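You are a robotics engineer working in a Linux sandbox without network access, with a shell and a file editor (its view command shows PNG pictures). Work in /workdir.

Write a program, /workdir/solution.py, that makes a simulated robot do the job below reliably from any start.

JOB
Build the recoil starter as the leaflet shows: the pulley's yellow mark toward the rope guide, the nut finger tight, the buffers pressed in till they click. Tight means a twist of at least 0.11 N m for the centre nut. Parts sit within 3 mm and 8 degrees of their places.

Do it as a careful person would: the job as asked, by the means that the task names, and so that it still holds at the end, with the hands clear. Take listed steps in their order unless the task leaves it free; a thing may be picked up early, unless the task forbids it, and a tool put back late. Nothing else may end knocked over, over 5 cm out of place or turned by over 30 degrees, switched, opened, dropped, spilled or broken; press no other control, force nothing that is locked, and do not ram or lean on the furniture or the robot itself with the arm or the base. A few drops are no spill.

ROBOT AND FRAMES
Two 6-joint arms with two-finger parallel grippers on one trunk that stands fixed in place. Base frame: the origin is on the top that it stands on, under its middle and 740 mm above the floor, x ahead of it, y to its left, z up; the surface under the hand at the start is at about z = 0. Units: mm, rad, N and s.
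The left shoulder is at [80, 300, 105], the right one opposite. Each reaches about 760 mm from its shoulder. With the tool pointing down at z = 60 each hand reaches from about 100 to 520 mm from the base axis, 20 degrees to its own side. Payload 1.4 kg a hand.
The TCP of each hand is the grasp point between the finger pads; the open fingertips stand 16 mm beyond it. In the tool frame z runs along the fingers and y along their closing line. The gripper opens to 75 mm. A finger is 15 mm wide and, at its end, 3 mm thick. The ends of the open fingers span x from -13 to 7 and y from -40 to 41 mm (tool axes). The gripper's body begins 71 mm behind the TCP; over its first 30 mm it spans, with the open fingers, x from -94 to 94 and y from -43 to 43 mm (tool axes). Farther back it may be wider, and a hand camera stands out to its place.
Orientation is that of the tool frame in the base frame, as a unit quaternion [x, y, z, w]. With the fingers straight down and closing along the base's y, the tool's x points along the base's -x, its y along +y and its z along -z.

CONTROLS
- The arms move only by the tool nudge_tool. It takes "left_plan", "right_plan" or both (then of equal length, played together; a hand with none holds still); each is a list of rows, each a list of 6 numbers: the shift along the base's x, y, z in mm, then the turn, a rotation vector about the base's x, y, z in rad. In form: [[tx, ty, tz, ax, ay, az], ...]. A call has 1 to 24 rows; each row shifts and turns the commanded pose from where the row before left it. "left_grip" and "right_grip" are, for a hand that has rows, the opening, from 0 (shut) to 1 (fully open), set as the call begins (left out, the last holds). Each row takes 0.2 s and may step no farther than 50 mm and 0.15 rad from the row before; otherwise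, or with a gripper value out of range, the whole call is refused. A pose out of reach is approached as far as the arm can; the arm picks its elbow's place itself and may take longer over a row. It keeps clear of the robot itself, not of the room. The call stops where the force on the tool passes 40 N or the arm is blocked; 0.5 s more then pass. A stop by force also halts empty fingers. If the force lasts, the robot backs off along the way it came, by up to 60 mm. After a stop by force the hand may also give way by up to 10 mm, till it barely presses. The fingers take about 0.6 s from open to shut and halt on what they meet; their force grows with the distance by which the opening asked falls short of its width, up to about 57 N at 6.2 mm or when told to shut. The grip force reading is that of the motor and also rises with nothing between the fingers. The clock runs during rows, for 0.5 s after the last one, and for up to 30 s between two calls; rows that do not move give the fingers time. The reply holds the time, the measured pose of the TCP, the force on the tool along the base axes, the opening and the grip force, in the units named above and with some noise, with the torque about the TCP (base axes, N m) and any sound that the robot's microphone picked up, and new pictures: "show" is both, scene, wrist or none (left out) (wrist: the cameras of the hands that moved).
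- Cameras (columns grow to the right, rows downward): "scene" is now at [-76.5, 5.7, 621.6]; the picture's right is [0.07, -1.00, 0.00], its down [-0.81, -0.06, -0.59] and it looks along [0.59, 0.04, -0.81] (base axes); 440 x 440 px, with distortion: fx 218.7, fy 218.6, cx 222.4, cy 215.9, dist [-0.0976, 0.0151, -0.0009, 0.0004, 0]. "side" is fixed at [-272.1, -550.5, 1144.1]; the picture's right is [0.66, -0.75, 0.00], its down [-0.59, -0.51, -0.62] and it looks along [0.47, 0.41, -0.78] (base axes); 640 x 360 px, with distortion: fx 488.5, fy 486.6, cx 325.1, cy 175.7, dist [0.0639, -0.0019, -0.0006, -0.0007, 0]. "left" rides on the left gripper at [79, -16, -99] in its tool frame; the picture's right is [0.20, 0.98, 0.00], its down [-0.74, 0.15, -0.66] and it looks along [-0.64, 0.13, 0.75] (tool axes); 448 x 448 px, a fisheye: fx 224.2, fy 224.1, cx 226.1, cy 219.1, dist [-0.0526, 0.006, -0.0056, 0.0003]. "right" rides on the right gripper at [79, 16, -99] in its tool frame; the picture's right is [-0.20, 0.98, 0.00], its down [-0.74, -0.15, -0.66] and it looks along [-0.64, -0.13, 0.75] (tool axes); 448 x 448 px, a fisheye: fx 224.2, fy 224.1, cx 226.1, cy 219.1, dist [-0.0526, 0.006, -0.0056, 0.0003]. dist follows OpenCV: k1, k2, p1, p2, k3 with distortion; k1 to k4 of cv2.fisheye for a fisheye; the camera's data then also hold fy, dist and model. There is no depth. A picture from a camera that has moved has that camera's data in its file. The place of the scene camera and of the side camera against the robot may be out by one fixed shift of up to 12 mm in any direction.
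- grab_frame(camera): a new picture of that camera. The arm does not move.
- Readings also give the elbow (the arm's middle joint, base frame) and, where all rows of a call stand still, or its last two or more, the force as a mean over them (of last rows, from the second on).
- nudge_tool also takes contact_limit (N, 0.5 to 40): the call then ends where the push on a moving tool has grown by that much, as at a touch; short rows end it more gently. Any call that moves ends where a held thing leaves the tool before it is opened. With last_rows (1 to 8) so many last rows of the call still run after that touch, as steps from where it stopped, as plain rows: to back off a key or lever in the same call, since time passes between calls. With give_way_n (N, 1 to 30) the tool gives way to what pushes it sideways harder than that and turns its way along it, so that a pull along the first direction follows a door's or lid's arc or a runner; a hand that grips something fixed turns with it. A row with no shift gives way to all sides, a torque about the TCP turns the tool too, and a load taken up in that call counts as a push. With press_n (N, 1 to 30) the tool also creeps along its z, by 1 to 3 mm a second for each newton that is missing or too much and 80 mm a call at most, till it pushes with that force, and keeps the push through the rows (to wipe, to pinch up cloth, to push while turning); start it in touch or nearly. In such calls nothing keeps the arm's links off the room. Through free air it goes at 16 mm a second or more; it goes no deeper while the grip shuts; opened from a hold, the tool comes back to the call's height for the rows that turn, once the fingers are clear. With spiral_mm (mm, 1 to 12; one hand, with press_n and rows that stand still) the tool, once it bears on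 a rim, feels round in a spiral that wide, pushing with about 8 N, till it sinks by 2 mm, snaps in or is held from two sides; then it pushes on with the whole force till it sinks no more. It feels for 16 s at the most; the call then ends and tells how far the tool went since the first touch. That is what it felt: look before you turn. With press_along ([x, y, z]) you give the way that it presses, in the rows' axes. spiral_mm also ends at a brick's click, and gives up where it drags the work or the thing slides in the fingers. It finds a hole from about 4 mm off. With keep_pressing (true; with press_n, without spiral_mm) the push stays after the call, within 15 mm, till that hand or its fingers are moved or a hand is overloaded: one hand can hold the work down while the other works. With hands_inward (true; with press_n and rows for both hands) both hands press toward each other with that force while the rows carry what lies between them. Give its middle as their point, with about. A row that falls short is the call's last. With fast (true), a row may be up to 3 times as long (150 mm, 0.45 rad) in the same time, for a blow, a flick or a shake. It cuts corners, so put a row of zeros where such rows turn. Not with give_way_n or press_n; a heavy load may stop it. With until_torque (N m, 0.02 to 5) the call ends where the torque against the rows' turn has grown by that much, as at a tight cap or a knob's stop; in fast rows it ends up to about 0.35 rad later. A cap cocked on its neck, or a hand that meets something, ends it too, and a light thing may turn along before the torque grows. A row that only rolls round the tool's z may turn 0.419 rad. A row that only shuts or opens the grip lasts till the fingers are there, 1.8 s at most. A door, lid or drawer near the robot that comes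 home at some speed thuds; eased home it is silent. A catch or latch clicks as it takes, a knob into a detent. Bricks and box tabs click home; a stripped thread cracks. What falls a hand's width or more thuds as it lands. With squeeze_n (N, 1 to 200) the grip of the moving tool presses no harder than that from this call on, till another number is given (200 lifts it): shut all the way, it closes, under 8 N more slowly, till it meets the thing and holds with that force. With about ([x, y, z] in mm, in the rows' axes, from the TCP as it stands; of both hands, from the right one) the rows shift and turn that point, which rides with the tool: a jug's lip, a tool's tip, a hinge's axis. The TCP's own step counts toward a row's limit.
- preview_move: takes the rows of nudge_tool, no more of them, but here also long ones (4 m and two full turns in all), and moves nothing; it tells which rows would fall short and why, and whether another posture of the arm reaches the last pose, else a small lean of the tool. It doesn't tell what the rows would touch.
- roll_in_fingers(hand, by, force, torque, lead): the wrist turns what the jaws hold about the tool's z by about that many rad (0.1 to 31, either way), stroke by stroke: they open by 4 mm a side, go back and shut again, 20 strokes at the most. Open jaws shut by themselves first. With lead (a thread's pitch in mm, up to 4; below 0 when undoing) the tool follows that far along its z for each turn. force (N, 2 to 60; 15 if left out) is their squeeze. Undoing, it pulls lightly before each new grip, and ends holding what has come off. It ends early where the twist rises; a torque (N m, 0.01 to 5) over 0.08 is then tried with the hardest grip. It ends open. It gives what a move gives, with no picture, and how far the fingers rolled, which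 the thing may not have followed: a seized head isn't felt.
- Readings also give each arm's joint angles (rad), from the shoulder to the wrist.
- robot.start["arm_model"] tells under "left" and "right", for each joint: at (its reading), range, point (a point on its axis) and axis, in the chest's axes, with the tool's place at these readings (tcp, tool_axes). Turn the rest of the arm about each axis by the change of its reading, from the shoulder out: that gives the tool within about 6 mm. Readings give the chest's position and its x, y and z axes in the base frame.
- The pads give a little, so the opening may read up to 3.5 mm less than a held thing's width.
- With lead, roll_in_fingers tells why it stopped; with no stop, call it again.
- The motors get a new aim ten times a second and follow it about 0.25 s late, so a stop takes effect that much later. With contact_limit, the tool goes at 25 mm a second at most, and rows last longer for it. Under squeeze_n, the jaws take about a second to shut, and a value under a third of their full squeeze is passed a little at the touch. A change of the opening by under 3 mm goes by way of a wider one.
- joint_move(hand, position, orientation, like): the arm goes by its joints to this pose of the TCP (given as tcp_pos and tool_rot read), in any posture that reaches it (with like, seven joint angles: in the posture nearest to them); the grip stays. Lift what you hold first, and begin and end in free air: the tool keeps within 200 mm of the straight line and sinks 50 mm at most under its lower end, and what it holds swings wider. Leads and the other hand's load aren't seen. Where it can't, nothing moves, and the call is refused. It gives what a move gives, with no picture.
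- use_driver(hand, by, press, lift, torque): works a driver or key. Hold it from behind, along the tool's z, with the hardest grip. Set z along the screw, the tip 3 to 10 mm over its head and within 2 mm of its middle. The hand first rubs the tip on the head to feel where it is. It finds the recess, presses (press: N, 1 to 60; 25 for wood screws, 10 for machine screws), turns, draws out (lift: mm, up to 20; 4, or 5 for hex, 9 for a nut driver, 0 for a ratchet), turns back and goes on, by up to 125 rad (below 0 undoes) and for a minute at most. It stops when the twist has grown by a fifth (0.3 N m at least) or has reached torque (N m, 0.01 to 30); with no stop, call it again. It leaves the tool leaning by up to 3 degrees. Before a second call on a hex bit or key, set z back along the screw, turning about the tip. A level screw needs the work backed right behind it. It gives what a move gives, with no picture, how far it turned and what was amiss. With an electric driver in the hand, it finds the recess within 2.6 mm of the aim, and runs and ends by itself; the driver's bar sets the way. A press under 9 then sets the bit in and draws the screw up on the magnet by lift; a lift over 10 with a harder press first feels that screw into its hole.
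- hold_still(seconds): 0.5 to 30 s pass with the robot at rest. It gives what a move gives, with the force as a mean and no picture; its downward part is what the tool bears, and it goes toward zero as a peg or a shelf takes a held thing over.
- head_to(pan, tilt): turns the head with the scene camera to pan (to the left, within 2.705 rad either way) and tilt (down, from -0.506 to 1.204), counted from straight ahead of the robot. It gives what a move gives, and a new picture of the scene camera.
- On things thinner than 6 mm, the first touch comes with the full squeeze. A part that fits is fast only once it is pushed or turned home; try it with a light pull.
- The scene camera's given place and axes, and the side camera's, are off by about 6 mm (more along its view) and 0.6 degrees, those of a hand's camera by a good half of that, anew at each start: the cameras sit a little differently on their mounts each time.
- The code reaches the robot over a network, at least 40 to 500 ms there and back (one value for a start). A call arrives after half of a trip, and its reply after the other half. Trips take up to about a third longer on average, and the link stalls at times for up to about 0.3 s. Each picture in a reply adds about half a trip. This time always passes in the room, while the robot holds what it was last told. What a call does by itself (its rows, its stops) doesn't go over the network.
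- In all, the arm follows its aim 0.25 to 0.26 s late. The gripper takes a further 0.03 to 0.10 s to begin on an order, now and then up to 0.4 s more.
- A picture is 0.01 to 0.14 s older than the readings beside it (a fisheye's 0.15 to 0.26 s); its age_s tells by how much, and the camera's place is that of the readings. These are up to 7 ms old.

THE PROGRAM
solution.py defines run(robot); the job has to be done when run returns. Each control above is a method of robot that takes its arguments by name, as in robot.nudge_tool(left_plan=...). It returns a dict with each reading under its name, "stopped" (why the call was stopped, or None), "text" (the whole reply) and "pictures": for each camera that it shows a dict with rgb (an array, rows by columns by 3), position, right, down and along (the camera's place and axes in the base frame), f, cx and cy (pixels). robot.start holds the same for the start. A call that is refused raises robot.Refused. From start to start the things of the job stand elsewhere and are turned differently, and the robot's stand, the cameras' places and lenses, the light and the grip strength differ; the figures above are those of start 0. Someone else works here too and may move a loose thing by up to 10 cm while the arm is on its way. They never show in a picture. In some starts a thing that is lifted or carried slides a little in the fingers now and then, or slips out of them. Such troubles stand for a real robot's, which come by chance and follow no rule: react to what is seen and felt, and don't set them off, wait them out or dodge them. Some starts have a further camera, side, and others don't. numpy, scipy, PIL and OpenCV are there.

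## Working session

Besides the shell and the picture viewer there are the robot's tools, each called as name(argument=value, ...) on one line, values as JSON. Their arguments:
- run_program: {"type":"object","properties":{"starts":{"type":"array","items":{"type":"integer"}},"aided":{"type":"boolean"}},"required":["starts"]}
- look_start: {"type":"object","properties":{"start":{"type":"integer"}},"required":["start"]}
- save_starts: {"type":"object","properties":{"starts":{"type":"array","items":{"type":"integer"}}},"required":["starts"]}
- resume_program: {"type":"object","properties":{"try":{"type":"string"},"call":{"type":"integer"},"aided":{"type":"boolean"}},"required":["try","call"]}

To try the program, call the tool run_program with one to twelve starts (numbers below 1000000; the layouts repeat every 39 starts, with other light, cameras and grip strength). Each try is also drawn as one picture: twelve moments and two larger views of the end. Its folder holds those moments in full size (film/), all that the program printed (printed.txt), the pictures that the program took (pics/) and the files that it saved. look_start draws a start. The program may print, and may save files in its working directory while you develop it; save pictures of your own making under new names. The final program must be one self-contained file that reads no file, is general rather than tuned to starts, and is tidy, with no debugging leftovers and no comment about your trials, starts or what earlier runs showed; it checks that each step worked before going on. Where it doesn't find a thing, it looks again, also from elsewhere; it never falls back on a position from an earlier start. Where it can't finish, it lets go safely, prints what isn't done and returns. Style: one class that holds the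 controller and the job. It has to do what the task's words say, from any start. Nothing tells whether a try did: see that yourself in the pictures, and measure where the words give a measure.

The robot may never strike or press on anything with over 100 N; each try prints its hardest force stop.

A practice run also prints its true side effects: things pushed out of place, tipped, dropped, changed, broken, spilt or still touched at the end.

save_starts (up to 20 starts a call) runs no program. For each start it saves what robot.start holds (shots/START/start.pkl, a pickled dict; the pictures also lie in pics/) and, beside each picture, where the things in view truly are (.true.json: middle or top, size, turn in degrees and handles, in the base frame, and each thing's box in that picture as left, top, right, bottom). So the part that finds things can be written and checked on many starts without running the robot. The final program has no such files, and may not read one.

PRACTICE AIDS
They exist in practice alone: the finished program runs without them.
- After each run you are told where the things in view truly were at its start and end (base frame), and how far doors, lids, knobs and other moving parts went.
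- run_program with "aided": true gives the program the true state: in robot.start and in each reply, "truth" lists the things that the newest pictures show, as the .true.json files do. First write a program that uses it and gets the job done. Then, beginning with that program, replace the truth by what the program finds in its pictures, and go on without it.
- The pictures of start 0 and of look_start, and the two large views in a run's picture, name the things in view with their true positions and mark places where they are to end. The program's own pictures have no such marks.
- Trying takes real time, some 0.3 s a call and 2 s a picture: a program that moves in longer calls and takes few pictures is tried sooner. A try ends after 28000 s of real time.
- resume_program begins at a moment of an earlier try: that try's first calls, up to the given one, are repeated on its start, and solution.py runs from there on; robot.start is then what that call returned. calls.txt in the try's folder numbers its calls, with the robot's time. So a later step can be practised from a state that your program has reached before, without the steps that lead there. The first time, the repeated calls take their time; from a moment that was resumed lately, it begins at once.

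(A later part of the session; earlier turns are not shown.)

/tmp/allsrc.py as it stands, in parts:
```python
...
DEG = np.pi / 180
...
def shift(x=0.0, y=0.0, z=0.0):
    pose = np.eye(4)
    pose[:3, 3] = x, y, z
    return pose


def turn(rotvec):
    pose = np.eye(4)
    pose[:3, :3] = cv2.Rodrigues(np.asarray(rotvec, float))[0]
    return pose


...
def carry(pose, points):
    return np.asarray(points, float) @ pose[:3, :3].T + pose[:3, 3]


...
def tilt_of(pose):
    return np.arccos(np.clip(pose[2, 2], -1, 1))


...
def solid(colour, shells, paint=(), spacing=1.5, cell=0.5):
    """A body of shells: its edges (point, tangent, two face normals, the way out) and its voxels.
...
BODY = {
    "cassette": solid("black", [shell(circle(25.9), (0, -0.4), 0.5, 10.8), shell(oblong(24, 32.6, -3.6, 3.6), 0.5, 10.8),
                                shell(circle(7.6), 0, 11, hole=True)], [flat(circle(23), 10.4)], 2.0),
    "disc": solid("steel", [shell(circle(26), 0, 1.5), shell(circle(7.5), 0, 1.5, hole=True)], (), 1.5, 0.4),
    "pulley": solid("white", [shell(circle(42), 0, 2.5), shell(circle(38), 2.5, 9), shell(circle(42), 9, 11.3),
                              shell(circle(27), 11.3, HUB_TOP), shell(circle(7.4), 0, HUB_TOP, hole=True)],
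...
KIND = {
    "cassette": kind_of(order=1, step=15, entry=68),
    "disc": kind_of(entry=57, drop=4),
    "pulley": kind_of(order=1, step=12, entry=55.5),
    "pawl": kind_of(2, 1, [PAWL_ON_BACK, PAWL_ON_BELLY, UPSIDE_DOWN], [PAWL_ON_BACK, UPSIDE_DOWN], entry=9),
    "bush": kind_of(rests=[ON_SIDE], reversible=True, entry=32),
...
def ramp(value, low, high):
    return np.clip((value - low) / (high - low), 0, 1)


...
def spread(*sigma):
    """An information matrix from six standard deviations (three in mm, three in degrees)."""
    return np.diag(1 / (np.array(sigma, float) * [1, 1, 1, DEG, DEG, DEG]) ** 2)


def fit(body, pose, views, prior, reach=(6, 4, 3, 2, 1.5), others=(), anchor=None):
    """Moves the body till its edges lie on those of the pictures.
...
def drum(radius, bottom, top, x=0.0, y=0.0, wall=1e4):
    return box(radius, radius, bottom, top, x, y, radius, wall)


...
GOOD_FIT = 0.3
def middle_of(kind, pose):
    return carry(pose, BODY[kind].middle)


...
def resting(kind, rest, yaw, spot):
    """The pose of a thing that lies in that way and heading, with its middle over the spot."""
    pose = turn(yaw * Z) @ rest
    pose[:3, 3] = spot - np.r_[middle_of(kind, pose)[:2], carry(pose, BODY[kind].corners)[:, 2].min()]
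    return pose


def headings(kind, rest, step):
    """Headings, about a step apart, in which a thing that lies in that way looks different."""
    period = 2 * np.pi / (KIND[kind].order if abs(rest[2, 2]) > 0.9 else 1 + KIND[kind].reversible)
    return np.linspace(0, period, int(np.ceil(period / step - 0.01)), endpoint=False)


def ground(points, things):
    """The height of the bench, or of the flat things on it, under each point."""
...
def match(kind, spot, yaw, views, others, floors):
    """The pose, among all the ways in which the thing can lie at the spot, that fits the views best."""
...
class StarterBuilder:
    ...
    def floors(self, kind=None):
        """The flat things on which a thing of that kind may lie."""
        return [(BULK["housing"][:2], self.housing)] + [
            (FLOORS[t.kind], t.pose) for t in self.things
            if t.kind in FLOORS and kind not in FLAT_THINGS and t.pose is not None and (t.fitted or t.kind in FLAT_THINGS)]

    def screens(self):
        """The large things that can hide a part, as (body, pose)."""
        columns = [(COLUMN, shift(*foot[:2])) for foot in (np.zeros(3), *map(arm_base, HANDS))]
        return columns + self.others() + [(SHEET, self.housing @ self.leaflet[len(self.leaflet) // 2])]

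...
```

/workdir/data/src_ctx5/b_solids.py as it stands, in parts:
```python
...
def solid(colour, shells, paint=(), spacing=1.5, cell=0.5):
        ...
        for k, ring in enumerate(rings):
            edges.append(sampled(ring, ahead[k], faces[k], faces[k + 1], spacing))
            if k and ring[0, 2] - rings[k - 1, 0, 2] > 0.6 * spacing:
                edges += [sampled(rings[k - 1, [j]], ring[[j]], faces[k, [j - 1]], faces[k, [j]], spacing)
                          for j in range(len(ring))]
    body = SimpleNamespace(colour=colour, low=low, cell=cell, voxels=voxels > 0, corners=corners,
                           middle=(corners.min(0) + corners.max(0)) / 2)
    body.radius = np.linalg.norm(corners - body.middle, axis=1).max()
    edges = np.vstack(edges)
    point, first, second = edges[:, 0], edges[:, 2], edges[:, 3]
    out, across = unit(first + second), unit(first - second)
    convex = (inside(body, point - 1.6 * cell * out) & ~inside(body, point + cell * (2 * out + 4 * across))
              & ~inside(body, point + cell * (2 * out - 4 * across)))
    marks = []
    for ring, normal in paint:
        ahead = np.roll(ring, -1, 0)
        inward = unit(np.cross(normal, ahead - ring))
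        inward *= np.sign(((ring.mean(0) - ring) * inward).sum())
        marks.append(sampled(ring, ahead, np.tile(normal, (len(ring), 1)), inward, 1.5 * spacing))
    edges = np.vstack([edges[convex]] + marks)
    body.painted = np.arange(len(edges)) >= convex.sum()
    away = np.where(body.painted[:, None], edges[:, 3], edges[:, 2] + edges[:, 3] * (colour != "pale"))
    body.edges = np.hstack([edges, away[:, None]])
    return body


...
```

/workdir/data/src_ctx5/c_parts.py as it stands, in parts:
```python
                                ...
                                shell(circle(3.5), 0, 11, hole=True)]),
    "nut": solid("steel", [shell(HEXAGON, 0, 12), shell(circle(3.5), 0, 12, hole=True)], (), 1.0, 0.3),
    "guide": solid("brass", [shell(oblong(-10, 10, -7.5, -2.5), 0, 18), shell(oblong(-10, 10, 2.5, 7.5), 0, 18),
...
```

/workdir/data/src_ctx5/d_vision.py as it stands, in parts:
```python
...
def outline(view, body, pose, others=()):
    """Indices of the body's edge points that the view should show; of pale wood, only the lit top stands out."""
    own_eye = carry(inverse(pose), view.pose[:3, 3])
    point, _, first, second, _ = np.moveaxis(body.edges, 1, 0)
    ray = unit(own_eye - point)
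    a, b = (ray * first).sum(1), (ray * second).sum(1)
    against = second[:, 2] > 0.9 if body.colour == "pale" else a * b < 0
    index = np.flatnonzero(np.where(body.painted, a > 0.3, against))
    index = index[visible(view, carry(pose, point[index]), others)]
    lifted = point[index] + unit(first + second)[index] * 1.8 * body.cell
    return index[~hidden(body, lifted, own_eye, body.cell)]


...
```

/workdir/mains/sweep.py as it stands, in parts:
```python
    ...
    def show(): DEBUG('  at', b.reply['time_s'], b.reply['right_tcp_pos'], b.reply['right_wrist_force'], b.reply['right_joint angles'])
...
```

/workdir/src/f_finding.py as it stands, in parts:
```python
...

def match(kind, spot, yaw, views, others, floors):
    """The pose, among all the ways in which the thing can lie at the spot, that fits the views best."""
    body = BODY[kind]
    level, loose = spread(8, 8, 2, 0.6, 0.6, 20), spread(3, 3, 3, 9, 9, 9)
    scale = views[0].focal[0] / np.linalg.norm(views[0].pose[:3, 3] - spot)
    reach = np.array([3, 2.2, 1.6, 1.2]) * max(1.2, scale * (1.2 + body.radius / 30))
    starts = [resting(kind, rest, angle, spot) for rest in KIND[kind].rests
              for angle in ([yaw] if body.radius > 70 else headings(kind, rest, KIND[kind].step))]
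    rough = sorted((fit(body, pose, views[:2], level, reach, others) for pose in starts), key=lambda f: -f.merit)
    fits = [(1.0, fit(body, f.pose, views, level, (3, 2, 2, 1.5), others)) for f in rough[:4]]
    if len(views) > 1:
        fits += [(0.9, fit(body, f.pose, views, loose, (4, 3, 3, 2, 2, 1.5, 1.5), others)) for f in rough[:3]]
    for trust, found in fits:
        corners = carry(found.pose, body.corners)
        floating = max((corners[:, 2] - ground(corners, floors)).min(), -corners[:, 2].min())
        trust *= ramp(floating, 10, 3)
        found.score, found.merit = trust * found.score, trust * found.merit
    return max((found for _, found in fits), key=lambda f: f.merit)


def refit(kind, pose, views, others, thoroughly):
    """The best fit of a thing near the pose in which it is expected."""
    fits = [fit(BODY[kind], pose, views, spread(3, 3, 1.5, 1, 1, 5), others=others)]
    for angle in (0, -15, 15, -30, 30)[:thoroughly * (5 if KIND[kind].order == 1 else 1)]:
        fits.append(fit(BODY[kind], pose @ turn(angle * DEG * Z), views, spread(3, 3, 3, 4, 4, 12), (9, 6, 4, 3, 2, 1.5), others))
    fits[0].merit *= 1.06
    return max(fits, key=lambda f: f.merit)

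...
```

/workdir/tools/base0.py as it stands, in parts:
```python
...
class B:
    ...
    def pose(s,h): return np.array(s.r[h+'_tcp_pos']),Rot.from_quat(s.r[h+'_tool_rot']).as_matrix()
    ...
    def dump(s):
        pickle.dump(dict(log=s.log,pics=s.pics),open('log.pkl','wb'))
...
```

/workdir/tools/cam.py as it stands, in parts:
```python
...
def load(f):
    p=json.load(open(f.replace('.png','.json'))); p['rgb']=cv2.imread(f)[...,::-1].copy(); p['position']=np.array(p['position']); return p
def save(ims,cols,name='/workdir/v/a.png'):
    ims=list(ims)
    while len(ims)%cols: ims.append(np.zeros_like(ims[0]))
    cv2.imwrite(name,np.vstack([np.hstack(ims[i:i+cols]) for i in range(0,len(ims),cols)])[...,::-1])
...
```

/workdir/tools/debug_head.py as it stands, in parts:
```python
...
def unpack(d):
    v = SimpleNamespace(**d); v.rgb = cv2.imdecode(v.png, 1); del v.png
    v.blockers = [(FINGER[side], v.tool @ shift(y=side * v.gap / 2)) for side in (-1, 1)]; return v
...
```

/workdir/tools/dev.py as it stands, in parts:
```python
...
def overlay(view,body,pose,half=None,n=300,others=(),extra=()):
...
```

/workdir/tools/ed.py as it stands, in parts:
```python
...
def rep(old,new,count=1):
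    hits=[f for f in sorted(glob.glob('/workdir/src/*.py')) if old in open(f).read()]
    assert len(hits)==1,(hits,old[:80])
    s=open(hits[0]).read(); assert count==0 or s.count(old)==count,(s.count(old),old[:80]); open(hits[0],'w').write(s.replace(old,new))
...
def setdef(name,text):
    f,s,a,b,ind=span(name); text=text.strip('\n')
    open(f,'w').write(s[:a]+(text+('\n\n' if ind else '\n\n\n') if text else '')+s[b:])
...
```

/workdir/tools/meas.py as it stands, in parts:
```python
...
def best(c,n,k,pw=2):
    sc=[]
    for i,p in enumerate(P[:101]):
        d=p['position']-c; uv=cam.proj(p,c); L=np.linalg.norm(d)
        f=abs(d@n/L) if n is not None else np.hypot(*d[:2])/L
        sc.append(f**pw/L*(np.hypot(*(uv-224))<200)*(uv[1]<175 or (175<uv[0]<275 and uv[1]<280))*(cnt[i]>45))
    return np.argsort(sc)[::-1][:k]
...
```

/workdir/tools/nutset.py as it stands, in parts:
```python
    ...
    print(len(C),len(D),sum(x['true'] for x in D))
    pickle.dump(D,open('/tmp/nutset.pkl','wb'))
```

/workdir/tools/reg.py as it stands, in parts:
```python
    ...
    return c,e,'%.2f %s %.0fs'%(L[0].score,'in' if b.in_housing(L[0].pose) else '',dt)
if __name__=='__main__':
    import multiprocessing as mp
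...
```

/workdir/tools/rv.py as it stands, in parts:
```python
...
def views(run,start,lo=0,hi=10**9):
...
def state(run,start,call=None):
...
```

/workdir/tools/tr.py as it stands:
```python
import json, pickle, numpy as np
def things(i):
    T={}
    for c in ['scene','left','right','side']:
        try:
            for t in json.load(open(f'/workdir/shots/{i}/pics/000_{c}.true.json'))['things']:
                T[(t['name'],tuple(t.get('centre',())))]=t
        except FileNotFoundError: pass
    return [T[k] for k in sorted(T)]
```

```bash
cd /workdir && cat tools/dev.py | head -30; cat > tools/nutev.py <<'E'
from reg import *
import dev
D=pickle.load(open('/tmp/nutset.pkl','rb'))
def ev(x):
    run,s,ck,call,kind=x['c']; b=state(run,s,ck); V=[unpack(v) for v in x['views']]
    fl=b.floors('nut')
    if x['spot'][2]>70: fl=fl+[([drum(12,0,x['spot'][2])],shift(*x['spot'][:2]))]
    f=dev.match('nut',x['spot'],0,V,b.screens(),fl)
    e=None
    if x['true']:
        ti=tilt_of(f.pose)/DEG; tt=x['T']['tilt']; e=np.r_[middle_of('nut',f.pose)-x['tp'],min(ti,180-ti)-min(tt,180-tt)]
    return f.score,e,f.pose
def report():
    import multiprocessing as mp
    with mp.Pool(2) as P: R=P.map(ev,D)
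    pickle.dump(R,open('/tmp/nutres.pkl','wb'))
    q=lambda v:np.percentile(v,[0,10,25,50,75,90,100]).round(2) if len(v) else v
    for name,sel in (('near',lambda x:max(x['d'])<215 and len(x['d'])>1),('far',lambda x:not(max(x['d'])<215 and len(x['d'])>1))):
        T=[(r,x) for r,x in zip(R,D) if x['true'] and sel(x)]; F=[r[0] for r,x in zip(R,D) if not x['true'] and sel(x)]
        bad=[(x['c'][1],x['c'][3],r[1].round().astype(int).tolist()) for r,x in T if np.linalg.norm(r[1][:3])>3.5 or abs(r[1][3])>10]
        print(name,'true',len(T),q([r[0] for r,x in T]),'false',len(F),q(F),'badpose',len(bad),bad if name=='near' else '')
if __name__=='__main__': report()
E
time ./py tools/nutev.py
```

```text
import sys,glob,pickle,os
sys.path.insert(0,'/workdir/tools')
_src=''.join(open(f).read() for f in sorted(glob.glob('/workdir/src/[a-y]_*.py'))); open('/tmp/allsrc.py','w').write(_src); exec(compile(_src,'/tmp/allsrc.py','exec'))
exec(open('/workdir/tools/debug_head.py').read())
import cam
from cam import save,lab
def overlay(view,body,pose,half=None,n=300,others=(),extra=()):
    c=pixels(view,carry(pose,body.middle))
    if half is None: half=max(12,1.15*np.abs(pixels(view,carry(pose,body.corners))-c).max())
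    s=n/(2*half); M=np.array([[s,0,n/2-s*c[0]],[0,s,n/2-s*c[1]]])
    im=cv2.warpAffine(view.rgb,M,(n,n),flags=cv2.INTER_CUBIC)
    im=np.ascontiguousarray((255*(im/255.)**0.75).astype(np.uint8))
    for b,p in [(body,pose)]+list(extra):
        e=b.edges[outline(view,b,p,others)]
        for u in pixels(view,carry(p,e[:,0])): cv2.circle(im,tuple(np.int32((u*s+M[:,2])*16)),10,(0,255,255),-1,cv2.LINE_AA,4)
    return im
def ringfit(body,poses,views,key=None,reach=2):
    G={}
    for v,pose in zip(views,poses):
        i=outline(v,body,pose); e=body.edges[i]
        if len(e)<4: continue
        uv,nm,g=drawn(v,e,pose); off,cl=edge_offsets(v,uv,nm,reach,body.colour); g=g@pose[:3,:3]
        for ee,gg,o,c,pt in zip(e,g,off,cl,body.painted[i]):
            out=unit((ee[2]+ee[3])*[1,1,0]) if not pt else ee[3]
            k=(key(ee[0]) if key else round(float(np.hypot(*ee[0,:2])),0),'side' if abs(ee[1,2])>0.3 else str(round(ee[0,2],1)),'paint' if pt else '')
            G.setdefault(k,[]).append((gg@out,gg[2],o,c))
    for k in sorted(G):
        a=np.array(G[k]); w=a[:,3].copy()
        if len(a)<8: continue
        for it in range(8):
near true 17 [0.36 0.42 0.45 0.49 0.52 0.56 0.58] false 28 [0.05 0.11 0.14 0.25 0.32 0.39 0.43] badpose 5 [(16, 378, [3, 0, 2, 1]), (16, 435, [3, 0, 2, 1]), (16, 445, [3, 0, 2, 6]), (16, 465, [4, 0, -2, 0]), (31, 948, [0, 0, -1, 66])]
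far true 105 [0.22 0.3  0.35 0.44 0.49 0.55 0.62] false 100 [0.07 0.13 0.17 0.24 0.31 0.38 0.62] badpose 49 
real	0m41.940s
user	1m17.189s
sys	0m0.522s
```

```bash
cd /workdir && cp -r src data/src_run40 && cat tools/ed.py | head -40 && cat > /tmp/e1.py <<'E'
from ed import *
rep('''    edges = np.vstack(edges)
    point, first,''','''    edges = np.vstack(edges)
    if colour == "mirror":
        edges = np.vstack([edges, edges[:, [0, 1, 3, 2]]])
    point, first,''')
rep('''    body.edges = np.hstack([edges, away[:, None]])''','''    if colour == "mirror":
        away = np.cross(np.cross(edges[:, 2], edges[:, 3]), edges[:, 2])
    body.edges = np.hstack([edges, away[:, None]])''')
rep('''    against = second[:, 2] > 0.9 if body.colour == "pale" else a * b < 0
''','''    against = second[:, 2] > 0.9 if body.colour == "pale" else a * b < 0
    if body.colour == "mirror":
        against = (a > 0.1) & ((b < 0.1) | (first @ pose[2, :3] > second @ pose[2, :3])) & (first @ pose[2, :3] > float(os.environ.get("UP", -2)))
''')
rep('''"nut": solid("steel"''','''"nut": solid("mirror"''')
E
./py /tmp/e1.py; ./py tools/nutev.py; UP=0.35 ./py tools/nutev.py
```

```text
import re,glob
def rep(old,new,count=1):
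    hits=[f for f in sorted(glob.glob('/workdir/src/*.py')) if old in open(f).read()]
    assert len(hits)==1,(hits,old[:80])
    s=open(hits[0]).read(); assert count==0 or s.count(old)==count,(s.count(old),old[:80]); open(hits[0],'w').write(s.replace(old,new))
def span(name):
    for f in sorted(glob.glob('/workdir/src/*.py')):
        s=open(f).read(); m=re.search(r'^( *)def '+name+r'\(',s,re.M)
        if m:
            e=re.compile(r'^ {0,%d}[^ \n]'%len(m.group(1)),re.M).search(s,m.end())
            return f,s,m.start(),e.start() if e else len(s),len(m.group(1))
    raise KeyError(name)
def setdef(name,text):
    f,s,a,b,ind=span(name); text=text.strip('\n')
    open(f,'w').write(s[:a]+(text+('\n\n' if ind else '\n\n\n') if text else '')+s[b:])
def after(name,text):
    f,s,a,b,ind=span(name); open(f,'w').write(s[:b]+text.strip('\n')+('\n\n' if ind else '\n\n\n')+s[b:])
if __name__=='__main__':
    import sys
    for n in sys.argv[1:]:
        f,s,a,b,_=span(n); print(s[a:b].rstrip()+'\n')
near true 17 [0.22 0.25 0.31 0.32 0.33 0.34 0.4 ] false 28 [0.05 0.08 0.1  0.16 0.22 0.26 0.3 ] badpose 6 [(16, 378, [4, 0, 2, 0]), (16, 425, [3, -1, 2, 1]), (16, 435, [4, 0, 2, 1]), (16, 445, [3, -1, 2, 1]), (16, 455, [4, -1, 2, 1]), (16, 465, [3, -1, 2, 1])]
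far true 105 [0.15 0.25 0.29 0.32 0.36 0.4  0.58] false 100 [0.07 0.11 0.14 0.17 0.23 0.27 0.36] badpose 37 
near true 17 [0.37 0.42 0.48 0.54 0.59 0.63 0.71] false 28 [0.07 0.09 0.12 0.18 0.21 0.24 0.26] badpose 4 [(16, 378, [3, 0, 2, 0]), (16, 435, [3, 0, 1, 0]), (16, 455, [4, 0, 2, 0]), (16, 465, [3, 0, 2, 0])]
far true 105 [0.14 0.22 0.3  0.44 0.53 0.63 0.73] false 100 [0.08 0.12 0.17 0.2  0.27 0.31 0.54] badpose 44 
```

```bash
cd /workdir && cat > /tmp/v.py <<'E'
from nutev import *
R=pickle.load(open('/tmp/nutres.pkl','rb'))
by={}
for r,x in zip(R,D):
    if x['true']: by.setdefault((x['c'][0],x['c'][1],round(x['T']['tilt']/10),round(x['tp'][2]/20)),[]).append((min(x['d']),r,x))
ims=[]
for k,L in by.items():
    L.sort(key=lambda t:t[0]); print(k,[(int(d),len(x['d']),round(r[0],2),int(r[1][3]),round(float(x['a']),2)) for d,r,x in L][:9])
    for d,r,x in L[:2]:
        v=unpack(x['views'][0]); ims.append(lab(overlay(v,BODY['nut'],r[2],n=200),'%d %d %.2f'%(k[1],d,r[0])))
while len(ims)%7: ims.append(ims[0]*0)
save(np.vstack([np.hstack(ims[i:i+7]) for i in range(0,len(ims),7)]),'a') if 0 else Image.fromarray(np.vstack([np.hstack(ims[i:i+7]) for i in range(0,len(ims),7)])).save('v/a.png')
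E
UP=0.35 ./py /tmp/v.py
```

```text
(33, 4, 0, 0) [(175, 2, np.float64(0.48), 0, 0.97), (194, 2, np.float64(0.57), 0, 0.92), (204, 2, np.float64(0.66), 0, 0.87), (206, 2, np.float64(0.68), 0, 0.88), (207, 2, np.float64(0.64), 0, 0.74), (207, 2, np.float64(0.66), 0, 0.84), (209, 2, np.float64(0.64), 0, 0.86), (210, 2, np.float64(0.66), 0, 0.82), (226, 2, np.float64(0.66), 0, 0.87)]
(33, 4, 0, 5) [(173, 2, np.float64(0.59), 0, 0.0)]
(33, 4, 0, 4) [(176, 2, np.float64(0.43), 0, 0.0)]
(40, 0, 0, 0) [(182, 2, np.float64(0.54), 0, 0.97)]
(40, 0, 9, 0) [(208, 1, np.float64(0.36), 0, 0.88), (240, 1, np.float64(0.47), 0, 0.84), (249, 2, np.float64(0.36), 0, 0.78)]
(40, 1, 0, 0) [(166, 2, np.float64(0.51), 0, 0.97), (252, 2, np.float64(0.57), 0, 0.95), (254, 2, np.float64(0.59), 0, 0.97), (264, 2, np.float64(0.57), 0, 0.95), (266, 2, np.float64(0.56), 0, 0.96), (269, 2, np.float64(0.57), 0, 0.96), (271, 1, np.float64(0.59), 0, 0.96), (271, 2, np.float64(0.57), 0, 0.96), (271, 1, np.float64(0.59), 0, 0.98)]
(40, 1, 0, 5) [(175, 2, np.float64(0.5), 0, 0.0)]
(40, 1, 0, 4) [(175, 2, np.float64(0.48), 0, 0.0)]
(40, 12, 9, 0) [(169, 2, np.float64(0.37), 0, 0.61), (171, 1, np.float64(0.48), 0, 0.92), (187, 2, np.float64(0.41), 0, 0.76), (226, 1, np.float64(0.34), 0, 0.61), (280, 1, np.float64(0.14), 0, 0.82), (281, 1, np.float64(0.22), 0, 0.84), (282, 1, np.float64(0.34), 0, 0.75), (282, 1, np.float64(0.27), 0, 0.66), (292, 1, np.float64(0.3), 0, 0.8)]
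(40, 13, 0, 0) [(401, 1, np.float64(0.18), 89, 0.0), (406, 1, np.float64(0.5), 0, 0.0), (417, 1, np.float64(0.44), 0, 0.0), (425, 1, np.float64(0.45), 0, 0.0), (426, 1, np.float64(0.2), 89, 0.0), (427, 1, np.float64(0.48), 0, 0.0)]
(40, 16, 0, 0) [(169, 2, np.float64(0.57), 0, 0.72), (171, 2, np.float64(0.59), 0, 0.75), (175, 2, np.float64(0.67), 0, 0.76), (177, 2, np.float64(0.61), 0, 0.71), (179, 2, np.float64(0.6), 0, 0.72), (179, 2, np.float64(0.58), 0, 0.75), (183, 2, np.float64(0.71), 0, 0.78), (248, 2, np.float64(0.51), 0, 0.83)]
(40, 21, 9, 0) [(184, 2, np.float64(0.2), 0, 0.0), (202, 1, np.float64(0.53), 0, 0.95), (214, 1, np.float64(0.2), 0, 0.0), (299, 1, np.float64(0.58), 0, 0.89), (310, 1, np.float64(0.64), 0, 0.89), (333, 1, np.float64(0.35), 0, 0.87)]
(40, 24, 18, 0) [(200, 1, np.float64(0.7), 0, 0.85), (203, 1, np.float64(0.71), 0, 0.85), (218, 2, np.float64(0.62), 0, 0.82), (222, 1, np.float64(0.73), 0, 0.82)]
(40, 27, 6, 1) [(185, 2, np.float64(0.21), 34, 0.52), (234, 1, np.float64(0.36), 34, 0.92), (240, 2, np.float64(0.3), 34, 0.88), (297, 2, np.float64(0.35), 34, 0.92), (301, 2, np.float64(0.33), 34, 0.89), (313, 2, np.float64(0.31), 13, 0.88), (384, 1, np.float64(0.44), 34, 0.0), (386, 1, np.float64(0.42), 34, 0.0), (411, 1, np.float64(0.45), 34, 0.0)]
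(40, 27, 1, 0) [(304, 1, np.float64(0.43), -12, 0.0), (310, 1, np.float64(0.44), -12, 0.0), (320, 1, np.float64(0.46), -12, 0.0), (321, 1, np.float64(0.48), -12, 0.0), (321, 1, np.float64(0.51), -12, 0.0)]
(40, 3, 0, 0) [(205, 2, np.float64(0.43), 0, 0.9), (206, 2, np.float64(0.47), 0, 0.91), (207, 2, np.float64(0.42), 0, 0.91), (207, 2, np.float64(0.46), 0, 0.89), (220, 2, np.float64(0.44), 0, 0.93), (308, 1, np.float64(0.44), 0, 0.68)]
(40, 31, 2, 0) [(167, 2, np.float64(0.49), -8, 0.0), (286, 1, np.float64(0.21), 65, 0.0), (365, 1, np.float64(0.29), 65, 0.81), (370, 1, np.float64(0.44), 65, 0.84), (370, 1, np.float64(0.29), 65, 0.85), (372, 1, np.float64(0.24), 65, 0.81), (384, 1, np.float64(0.22), 65, 0.83), (385, 1, np.float64(0.31), 65, 0.86), (391, 1, np.float64(0.28), 65, 0.85)]
(40, 31, 9, 1) [(166, 1, np.float64(0.55), 0, 0.0), (198, 1, np.float64(0.3), 0, 0.0), (217, 1, np.float64(0.23), 0, 0.0), (223, 1, np.float64(0.24), 0, 0.0)]
(40, 7, 0, 0) [(246, 2, np.float64(0.5), 0, 0.82), (247, 2, np.float64(0.47), 0, 0.86), (248, 2, np.float64(0.5), 0, 0.86), (249, 1, np.float64(0.51), 0, 0.9), (252, 1, np.float64(0.5), 0, 0.85), (333, 1, np.float64(0.42), 89, 0.69), (371, 1, np.float64(0.44), 89, 0.66), (379, 1, np.float64(0.43), 89, 0.66), (379, 1, np.float64(0.22), 89, 0.7)]
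```

View /workdir/v/a.png

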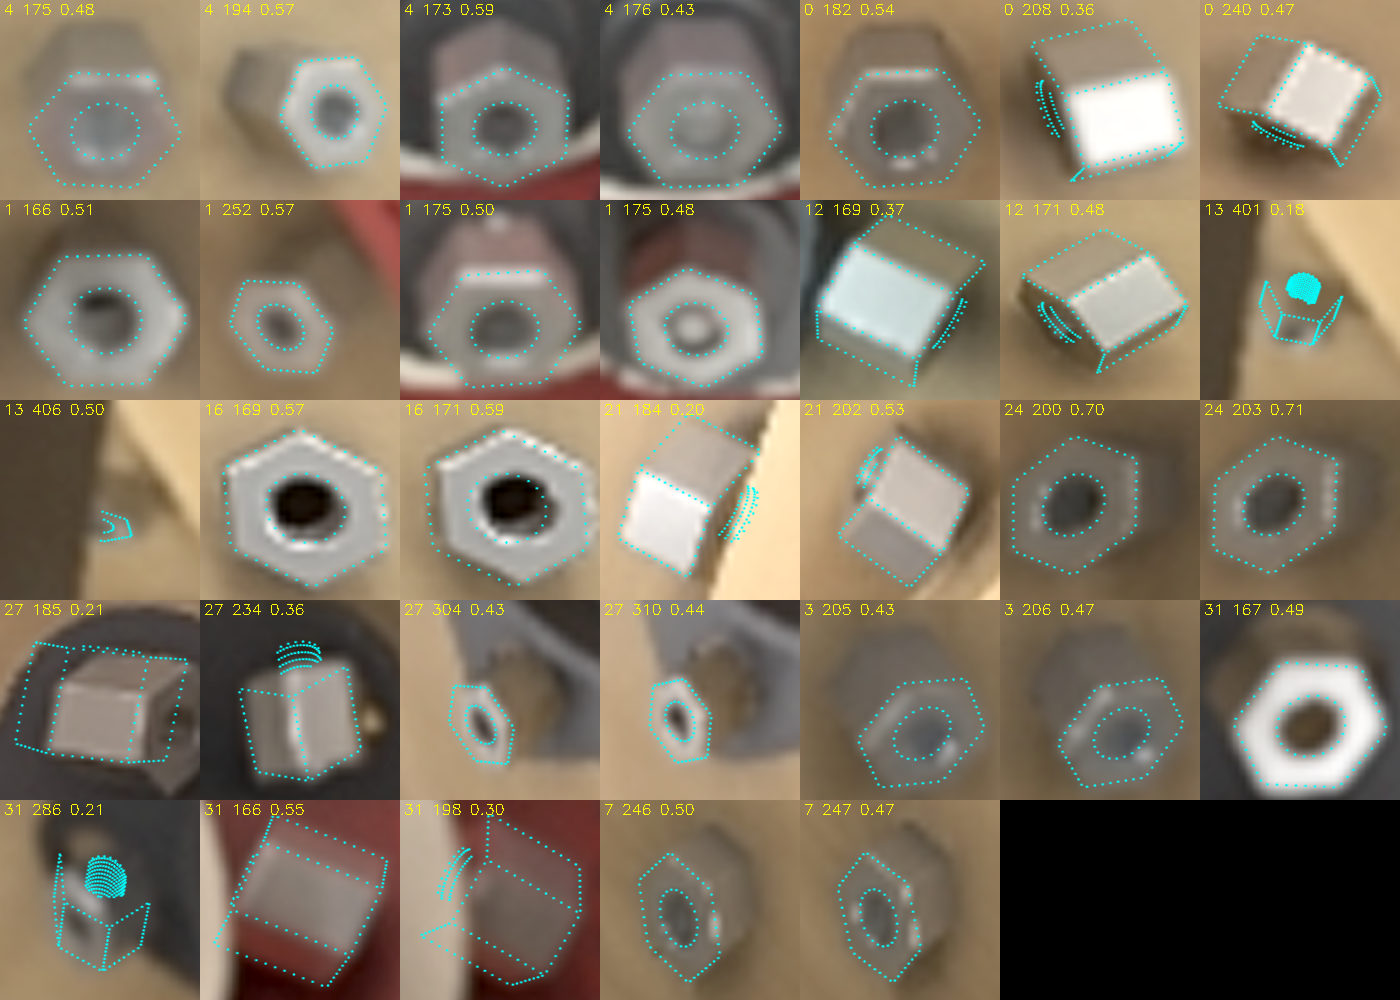

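```bash
cd /workdir && cat > /tmp/e1.py <<'E'
from ed import *
rep('''        edges = np.vstack([edges, edges[:, [0, 1, 3, 2]]])
''','''        edges = edges[(edges[:, 2] * edges[:, 3]).sum(1) < 0.9]
        edges = np.vstack([edges, edges[:, [0, 1, 3, 2]]])
''')
rep('''        against = (a > 0.1) & ((b < 0.1) | (first @ pose[2, :3] > second @ pose[2, :3])) & (first @ pose[2, :3] > float(os.environ.get("UP", -2)))
''','''        against = (a > 0.1) & (first @ pose[2, :3] > np.maximum(0.35, (b > 0.1) * (second @ pose[2, :3])))
''')
rep('''that the view should show; of pale wood, only the lit top stands out."""''','''that the view should show. Of pale wood and of mirrors, only lit tops stand out."""''')
setdef('match','''
def match(kind, spot, yaw, views, others, floors):
    """The pose, among all the ways in which the thing can lie at the spot, that fits the views best."""
    body = BODY[kind]
    level, loose = spread(8, 8, 2, 0.6, 0.6, 20), spread(3, 3, 3, 9, 9, 9)
    scale = views[0].focal[0] / np.linalg.norm(views[0].pose[:3, 3] - spot)
    reach = np.array([3, 2.2, 1.6, 1.2]) * max(1.2, scale * (1.2 + body.radius / 30))

    def likeliest(starts, prior):
        return sorted((fit(body, pose, views[:2], prior, reach, others) for pose in starts), key=lambda f: -f.merit)[:4]

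    def refined(pose, prior, trust):
        found = fit(body, pose, views, prior, (3, 2, 2, 1.5) if prior is level else (4, 3, 3, 2, 2, 1.5, 1.5), others)
        corners = carry(found.pose, body.corners)
        trust *= ramp(max((corners[:, 2] - ground(corners, floors)).min(), -corners[:, 2].min()), 10, 3)
        found.score, found.merit = trust * found.score, trust * found.merit
        return found

    rough = likeliest([resting(kind, rest, angle, spot) for rest in KIND[kind].rests
                       for angle in ([yaw] if body.radius > 70 else headings(kind, rest, KIND[kind].step))], level)
    fits = [refined(f.pose, level, 1.0) for f in rough] + [refined(f.pose, loose, 0.9) for f in rough[:3] if len(views) > 1]
    if body.radius < 20 and len(views) > 1 and scale > 1.05 and 0.4 * GOOD_FIT < max(f.score for f in fits) < 1.6 * GOOD_FIT:
        leaning = [resting(kind, turn(lean * DEG * Y) @ turn(spin * DEG * Z), angle * DEG, spot - 2 * Z)
                   for lean in (28, 58) for spin in (0, 90)[:1 + (KIND[kind].order < 24)] for angle in range(0, 360, 30)]
        fits += [refined(f.pose, loose, 0.85) for f in likeliest(leaning, spread(8, 8, 2, 6, 6, 12))]
    return max(fits, key=lambda f: f.merit)
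''')
E
./py /tmp/e1.py; time ./py tools/nutev.py; ./py /tmp/v.py | cut -c1-250; cat tools/ih.py
```

```text
near true 17 [0.43 0.46 0.48 0.54 0.59 0.63 0.71] false 28 [0.09 0.11 0.14 0.2  0.24 0.26 0.3 ] badpose 4 [(16, 378, [3, 0, 2, 0]), (16, 435, [3, 0, 1, 0]), (16, 455, [4, 0, 2, 0]), (16, 465, [3, 0, 2, 0])]
far true 105 [0.22 0.33 0.41 0.46 0.55 0.63 0.73] false 100 [0.06 0.14 0.17 0.21 0.28 0.33 0.54] badpose 44 
(33, 4, 0, 0) [(175, 2, np.float64(0.48), 0, 0.97), (194, 2, np.float64(0.57), 0, 0.92), (204, 2, np.float64(0.66), 0, 0.87), (206, 2, np.float64(0.68), 0, 0.88), (207, 2, np.float64(0.64), 0, 0.74), (207, 2, np.float64(0.66), 0, 0.84), (209, 2, np.f
(33, 4, 0, 5) [(173, 2, np.float64(0.59), 0, 0.0)]
(33, 4, 0, 4) [(176, 2, np.float64(0.43), 0, 0.0)]
(40, 0, 0, 0) [(182, 2, np.float64(0.54), 0, 0.97)]
(40, 0, 9, 0) [(208, 1, np.float64(0.44), 0, 0.88), (240, 1, np.float64(0.55), 0, 0.84), (249, 2, np.float64(0.44), 0, 0.78)]
(40, 1, 0, 0) [(166, 2, np.float64(0.51), 0, 0.97), (252, 2, np.float64(0.57), 0, 0.95), (254, 2, np.float64(0.59), 0, 0.97), (264, 2, np.float64(0.57), 0, 0.95), (266, 2, np.float64(0.56), 0, 0.96), (269, 2, np.float64(0.57), 0, 0.96), (271, 1, np.f
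(40, 1, 0, 5) [(175, 2, np.float64(0.5), 0, 0.0)]
(40, 1, 0, 4) [(175, 2, np.float64(0.48), 0, 0.0)]
(40, 12, 9, 0) [(169, 2, np.float64(0.47), 0, 0.61), (171, 1, np.float64(0.57), 0, 0.92), (187, 2, np.float64(0.45), 0, 0.76), (226, 1, np.float64(0.57), 0, 0.61), (280, 1, np.float64(0.29), 0, 0.82), (281, 1, np.float64(0.36), 0, 0.84), (282, 1, np.
(40, 13, 0, 0) [(401, 1, np.float64(0.38), 0, 0.0), (406, 1, np.float64(0.5), 0, 0.0), (417, 1, np.float64(0.44), 89, 0.0), (425, 1, np.float64(0.45), 0, 0.0), (426, 1, np.float64(0.41), 89, 0.0), (427, 1, np.float64(0.48), 0, 0.0)]
(40, 16, 0, 0) [(169, 2, np.float64(0.57), 0, 0.72), (171, 2, np.float64(0.59), 0, 0.75), (175, 2, np.float64(0.67), 0, 0.76), (177, 2, np.float64(0.61), 0, 0.71), (179, 2, np.float64(0.6), 0, 0.72), (179, 2, np.float64(0.58), 0, 0.75), (183, 2, np.f
(40, 21, 9, 0) [(184, 2, np.float64(0.34), 0, 0.0), (202, 1, np.float64(0.63), 0, 0.95), (214, 1, np.float64(0.22), 0, 0.0), (299, 1, np.float64(0.63), 0, 0.89), (310, 1, np.float64(0.67), 0, 0.89), (333, 1, np.float64(0.39), 0, 0.87)]
(40, 24, 18, 0) [(200, 1, np.float64(0.7), 0, 0.85), (203, 1, np.float64(0.71), 0, 0.85), (218, 2, np.float64(0.62), 0, 0.82), (222, 1, np.float64(0.73), 0, 0.82)]
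(40, 27, 6, 1) [(185, 2, np.float64(0.23), -30, 0.52), (234, 1, np.float64(0.49), 34, 0.92), (240, 2, np.float64(0.42), 34, 0.88), (297, 2, np.float64(0.46), 34, 0.92), (301, 2, np.float64(0.47), 34, 0.89), (313, 2, np.float64(0.49), 34, 0.88), (384,
(40, 27, 1, 0) [(304, 1, np.float64(0.36), 76, 0.0), (310, 1, np.float64(0.44), -12, 0.0), (320, 1, np.float64(0.46), -12, 0.0), (321, 1, np.float64(0.48), -12, 0.0), (321, 1, np.float64(0.51), -12, 0.0)]
(40, 3, 0, 0) [(205, 2, np.float64(0.43), 0, 0.9), (206, 2, np.float64(0.47), 0, 0.91), (207, 2, np.float64(0.42), 0, 0.91), (207, 2, np.float64(0.46), 0, 0.89), (220, 2, np.float64(0.44), 0, 0.93), (308, 1, np.float64(0.44), 0, 0.68)]
(40, 31, 2, 0) [(167, 2, np.float64(0.49), -8, 0.0), (286, 1, np.float64(0.36), 65, 0.0), (365, 1, np.float64(0.42), 65, 0.81), (370, 1, np.float64(0.43), 65, 0.84), (370, 1, np.float64(0.44), 65, 0.85), (372, 1, np.float64(0.44), 65, 0.81), (384, 1,
(40, 31, 9, 1) [(166, 1, np.float64(0.55), 0, 0.0), (198, 1, np.float64(0.33), 0, 0.0), (217, 1, np.float64(0.23), 0, 0.0), (223, 1, np.float64(0.24), 0, 0.0)]
(40, 7, 0, 0) [(246, 2, np.float64(0.5), 0, 0.82), (247, 2, np.float64(0.47), 0, 0.86), (248, 2, np.float64(0.5), 0, 0.86), (249, 1, np.float64(0.51), 0, 0.9), (252, 1, np.float64(0.5), 0, 0.85), (333, 1, np.float64(0.42), 89, 0.69), (371, 1, np.floa
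# ./py tools/ih.py RUN : in-hand fits against the truth
from reg import *
for run in map(int,sys.argv[1:]):
  for d in sorted(glob.glob('/workdir/runs/%03d_start*'%run)):
    s=int(d.split('start')[-1]); kind=None; f=open(d+'/views.pkl','rb'); V={}
    while True:
        try: v=pickle.load(f); V[v['call']]=v
        except EOFError: break
    for l in open(d+'/log.txt'):
        m=re.match(r'\[c(\d+) p\d+ t\d+\] +(plan|in hand) (\S+) (.*)',l)
        if m and m[2]=='plan': kind=m[3]
        elif m:
            st=np.array(re.search(r'\[(.*)\]',m[4])[1].split(),float); v=V[int(m[1])]
            if np.linalg.norm(st[:3])>1.8 or np.linalg.norm(st[3:])>6:
                T=sorted([t for t in v['truth'] or [] if NAME.get(t['name'])==kind],key=lambda t:np.linalg.norm(v['tool'][:3,3]-t['centre']))[:1]
                print(run,s,m[1],kind,m[3],st.round(1),'true tilt',[t['tilt'] for t in T],'dz %.1f'%(carry(v['tool'],16*Z)[2]-T[0]['centre'][2]) if T else '')
real	0m38.706s
user	1m14.493s
sys	0m0.265s
```

View /workdir/v/a.png

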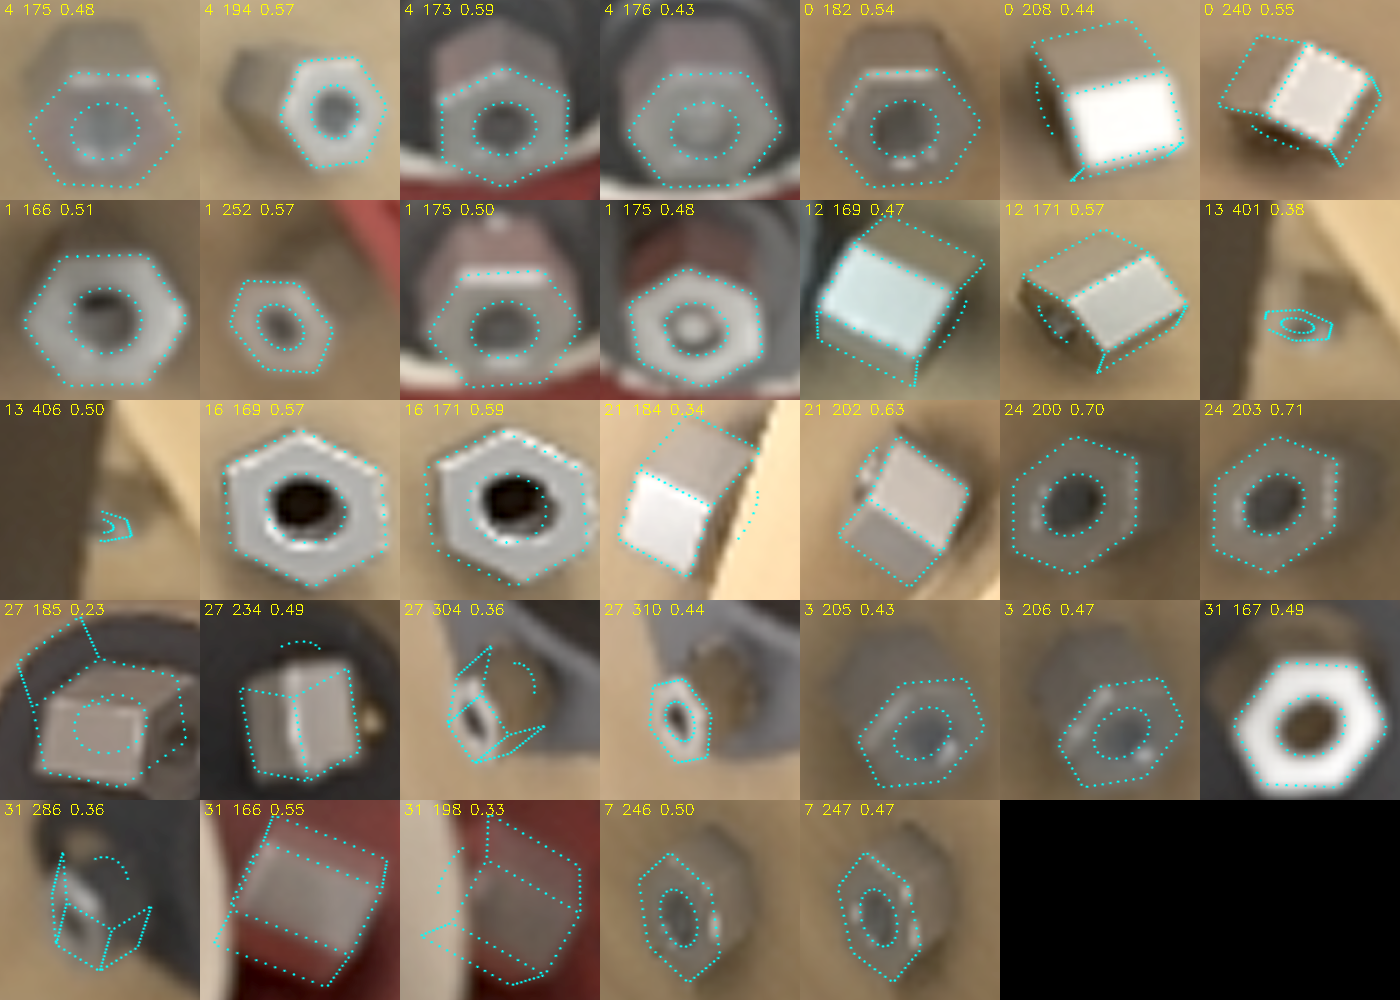

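```bash
cd /workdir && cat > /tmp/v2.py <<'E'
from nutev import *
ims=[]
for x in D:
    if x['true'] and x['c'][1] in (27,31,21) and min(x['d'])<200 and len(x['d'])>1:
        V=[unpack(v) for v in x['views']]; rng=np.random.default_rng(0); F=[]
        for i in range(500):
            p=np.eye(4); p[:3,:3]=Rotation.random(random_state=i).as_matrix(); p[:3,3]=x['tp']+rng.normal(0,1.5,3)-middle_of('nut',p)
            F.append(fit(BODY['nut'],p,V,spread(4,4,4,12,12,12),(6,5,4,3,3,2,2,1.5)))
        F.sort(key=lambda f:-f.merit); print(x['c'],x['d'],x['spot'],x['tp'],x['T']['tilt'],[(round(f.score,2),int(tilt_of(f.pose)/DEG)) for f in F[:12]],middle_of('nut',F[0].pose))
        ims+=[overlay(v,BODY['nut'],F[0].pose,n=200,half=22) for v in V[:2]]
Image.fromarray(np.hstack(ims)).save('v/a.png')
E
./py /tmp/v2.py | sed 's/np.float64//g'
```

```text
(40, 21, 509, 521, 'bush') [(184.2052477343569), (229.62923090289198)] [ 212.11 -217.87    1.  ] [ 212.11 -217.87    7.  ] 90 [((0.36), 88), ((0.37), 88), ((0.36), 89), ((0.36), 87), ((0.36), 89), ((0.36), 90), ((0.36), 89), ((0.36), 87), ((0.36), 87), ((0.35), 94), ((0.35), 90), ((0.35), 89)] [ 211.31 -218.74    6.11]
(40, 27, 508, 727, 'baffle') [(185.13172761507386), (215.62963587335116)] [ 386.42 -151.48   12.18] [ 391.75 -154.07   17.  ] 55 [((0.44), 123), ((0.43), 124), ((0.43), 55), ((0.43), 124), ((0.43), 123), ((0.43), 123), ((0.43), 124), ((0.43), 55), ((0.43), 55), ((0.43), 123), ((0.43), 125), ((0.43), 124)] [ 391.24 -153.42   15.87]
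(40, 31, 873, 948, 'nut') [(167.87003052726735), (170.4975811266186)] [ 343.77 -258.34    2.  ] [ 343.77 -258.34    8.  ] 24 [((0.56), 155), ((0.55), 25), ((0.54), 25), ((0.6), 154), ((0.6), 155), ((0.6), 153), ((0.6), 155), ((0.6), 156), ((0.6), 25), ((0.59), 26), ((0.6), 155), ((0.59), 153)] [ 343.55 -258.34    7.43]
```

View /workdir/v/a.png

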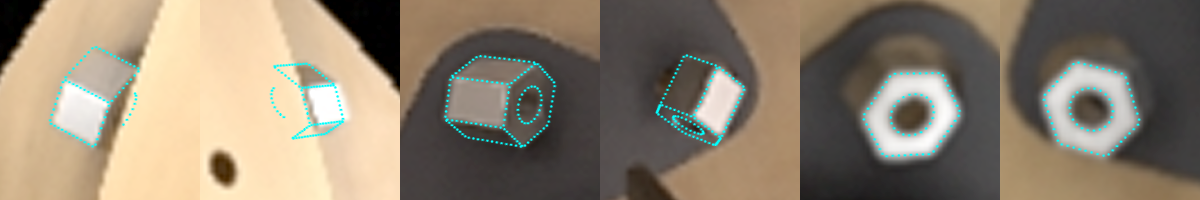

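```bash
cd /workdir && cat > /tmp/e1.py <<'E'
from ed import *
rep('''    if body.radius < 20 and len(views) > 1 and scale > 1.05 and 0.4 * GOOD_FIT < max(f.score for f in fits) < 1.6 * GOOD_FIT:
        leaning = [resting(kind, turn(lean * DEG * Y) @ turn(spin * DEG * Z), angle * DEG, spot - 2 * Z)
                   for lean in (28, 58) for spin in (0, 90)[:1 + (KIND[kind].order < 24)] for angle in range(0, 360, 30)]
        fits += [refined(f.pose, loose, 0.85) for f in likeliest(leaning, spread(8, 8, 2, 6, 6, 12))]
''','''    if thoroughly and body.radius < 20 and len(views) > 1 and scale > 1 and 0.15 < max(f.score for f in fits) < 0.55:
        chance = np.random.default_rng(0)
        leaning = [resting(kind, turn(angles), 0, spot + chance.normal(0, (3, 3, 1)))
                   for angles in Rotation.random(200, chance).as_rotvec()]
        fits += [refined(f.pose, loose, 0.88) for f in likeliest(leaning, spread(5, 5, 3, 14, 14, 14), 10)]
''')
rep('''    def likeliest(starts, prior):''','''    def likeliest(starts, prior, count):''')
rep('''key=lambda f: -f.merit)[:4]''','''key=lambda f: -f.merit)[:count]''')
rep('''KIND[kind].step))], level)''','''KIND[kind].step))], level, 4)''')
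rep('''def match(kind, spot, yaw, views, others, floors):
    """The pose, among all the ways in which the thing can lie at the spot, that fits the views best."""''','''def match(kind, spot, yaw, views, others, floors, thoroughly):
    """The pose that fits the views best, among all the ways in which the thing can lie (or lean) at the spot."""''')
E
./py /tmp/e1.py; sed -i 's/b.screens(),fl)/b.screens(),fl,True)/' tools/nutev.py; time ./py tools/nutev.py; ./py /tmp/v.py | sed 's/np.float64//g' | grep '^(40, [23]' | cut -c1-200
```

```text
near true 17 [0.43 0.46 0.48 0.54 0.59 0.63 0.71] false 28 [0.09 0.11 0.14 0.22 0.26 0.3  0.34] badpose 4 [(16, 378, [3, 0, 2, 0]), (16, 435, [3, 0, 1, 0]), (16, 455, [4, 0, 2, 0]), (16, 465, [3, 0, 2, 0])]
far true 105 [0.22 0.33 0.41 0.46 0.55 0.63 0.73] false 100 [0.06 0.14 0.17 0.21 0.28 0.33 0.54] badpose 43 
(40, 21, 9, 0) [(184, 2, (0.34), 0, 0.0), (202, 1, (0.63), 0, 0.95), (214, 1, (0.22), 0, 0.0), (299, 1, (0.63), 0, 0.89), (310, 1, (0.67), 0, 0.89), (333, 1, (0.39), 0, 0.87)]
(40, 24, 18, 0) [(200, 1, (0.7), 0, 0.85), (203, 1, (0.71), 0, 0.85), (218, 2, (0.62), 0, 0.82), (222, 1, (0.73), 0, 0.82)]
(40, 27, 6, 1) [(185, 2, (0.38), 0, 0.52), (234, 1, (0.49), 34, 0.92), (240, 2, (0.42), 34, 0.88), (297, 2, (0.46), 34, 0.92), (301, 2, (0.47), 34, 0.89), (313, 2, (0.49), 34, 0.88), (384, 1, (0.46), 
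(40, 27, 1, 0) [(304, 1, (0.36), 76, 0.0), (310, 1, (0.44), -12, 0.0), (320, 1, (0.46), -12, 0.0), (321, 1, (0.48), -12, 0.0), (321, 1, (0.51), -12, 0.0)]
(40, 3, 0, 0) [(205, 2, (0.43), 0, 0.9), (206, 2, (0.47), 0, 0.91), (207, 2, (0.42), 0, 0.91), (207, 2, (0.46), 0, 0.89), (220, 2, (0.44), 0, 0.93), (308, 1, (0.44), 0, 0.68)]
(40, 31, 2, 0) [(167, 2, (0.53), 1, 0.0), (286, 1, (0.36), 65, 0.0), (365, 1, (0.42), 65, 0.81), (370, 1, (0.43), 65, 0.84), (370, 1, (0.44), 65, 0.85), (372, 1, (0.44), 65, 0.81), (384, 1, (0.46), -2
(40, 31, 9, 1) [(166, 1, (0.55), 0, 0.0), (198, 1, (0.33), 0, 0.0), (217, 1, (0.23), 0, 0.0), (223, 1, (0.24), 0, 0.0)]
real	2m3.247s
user	3m31.317s
sys	0m0.348s
```

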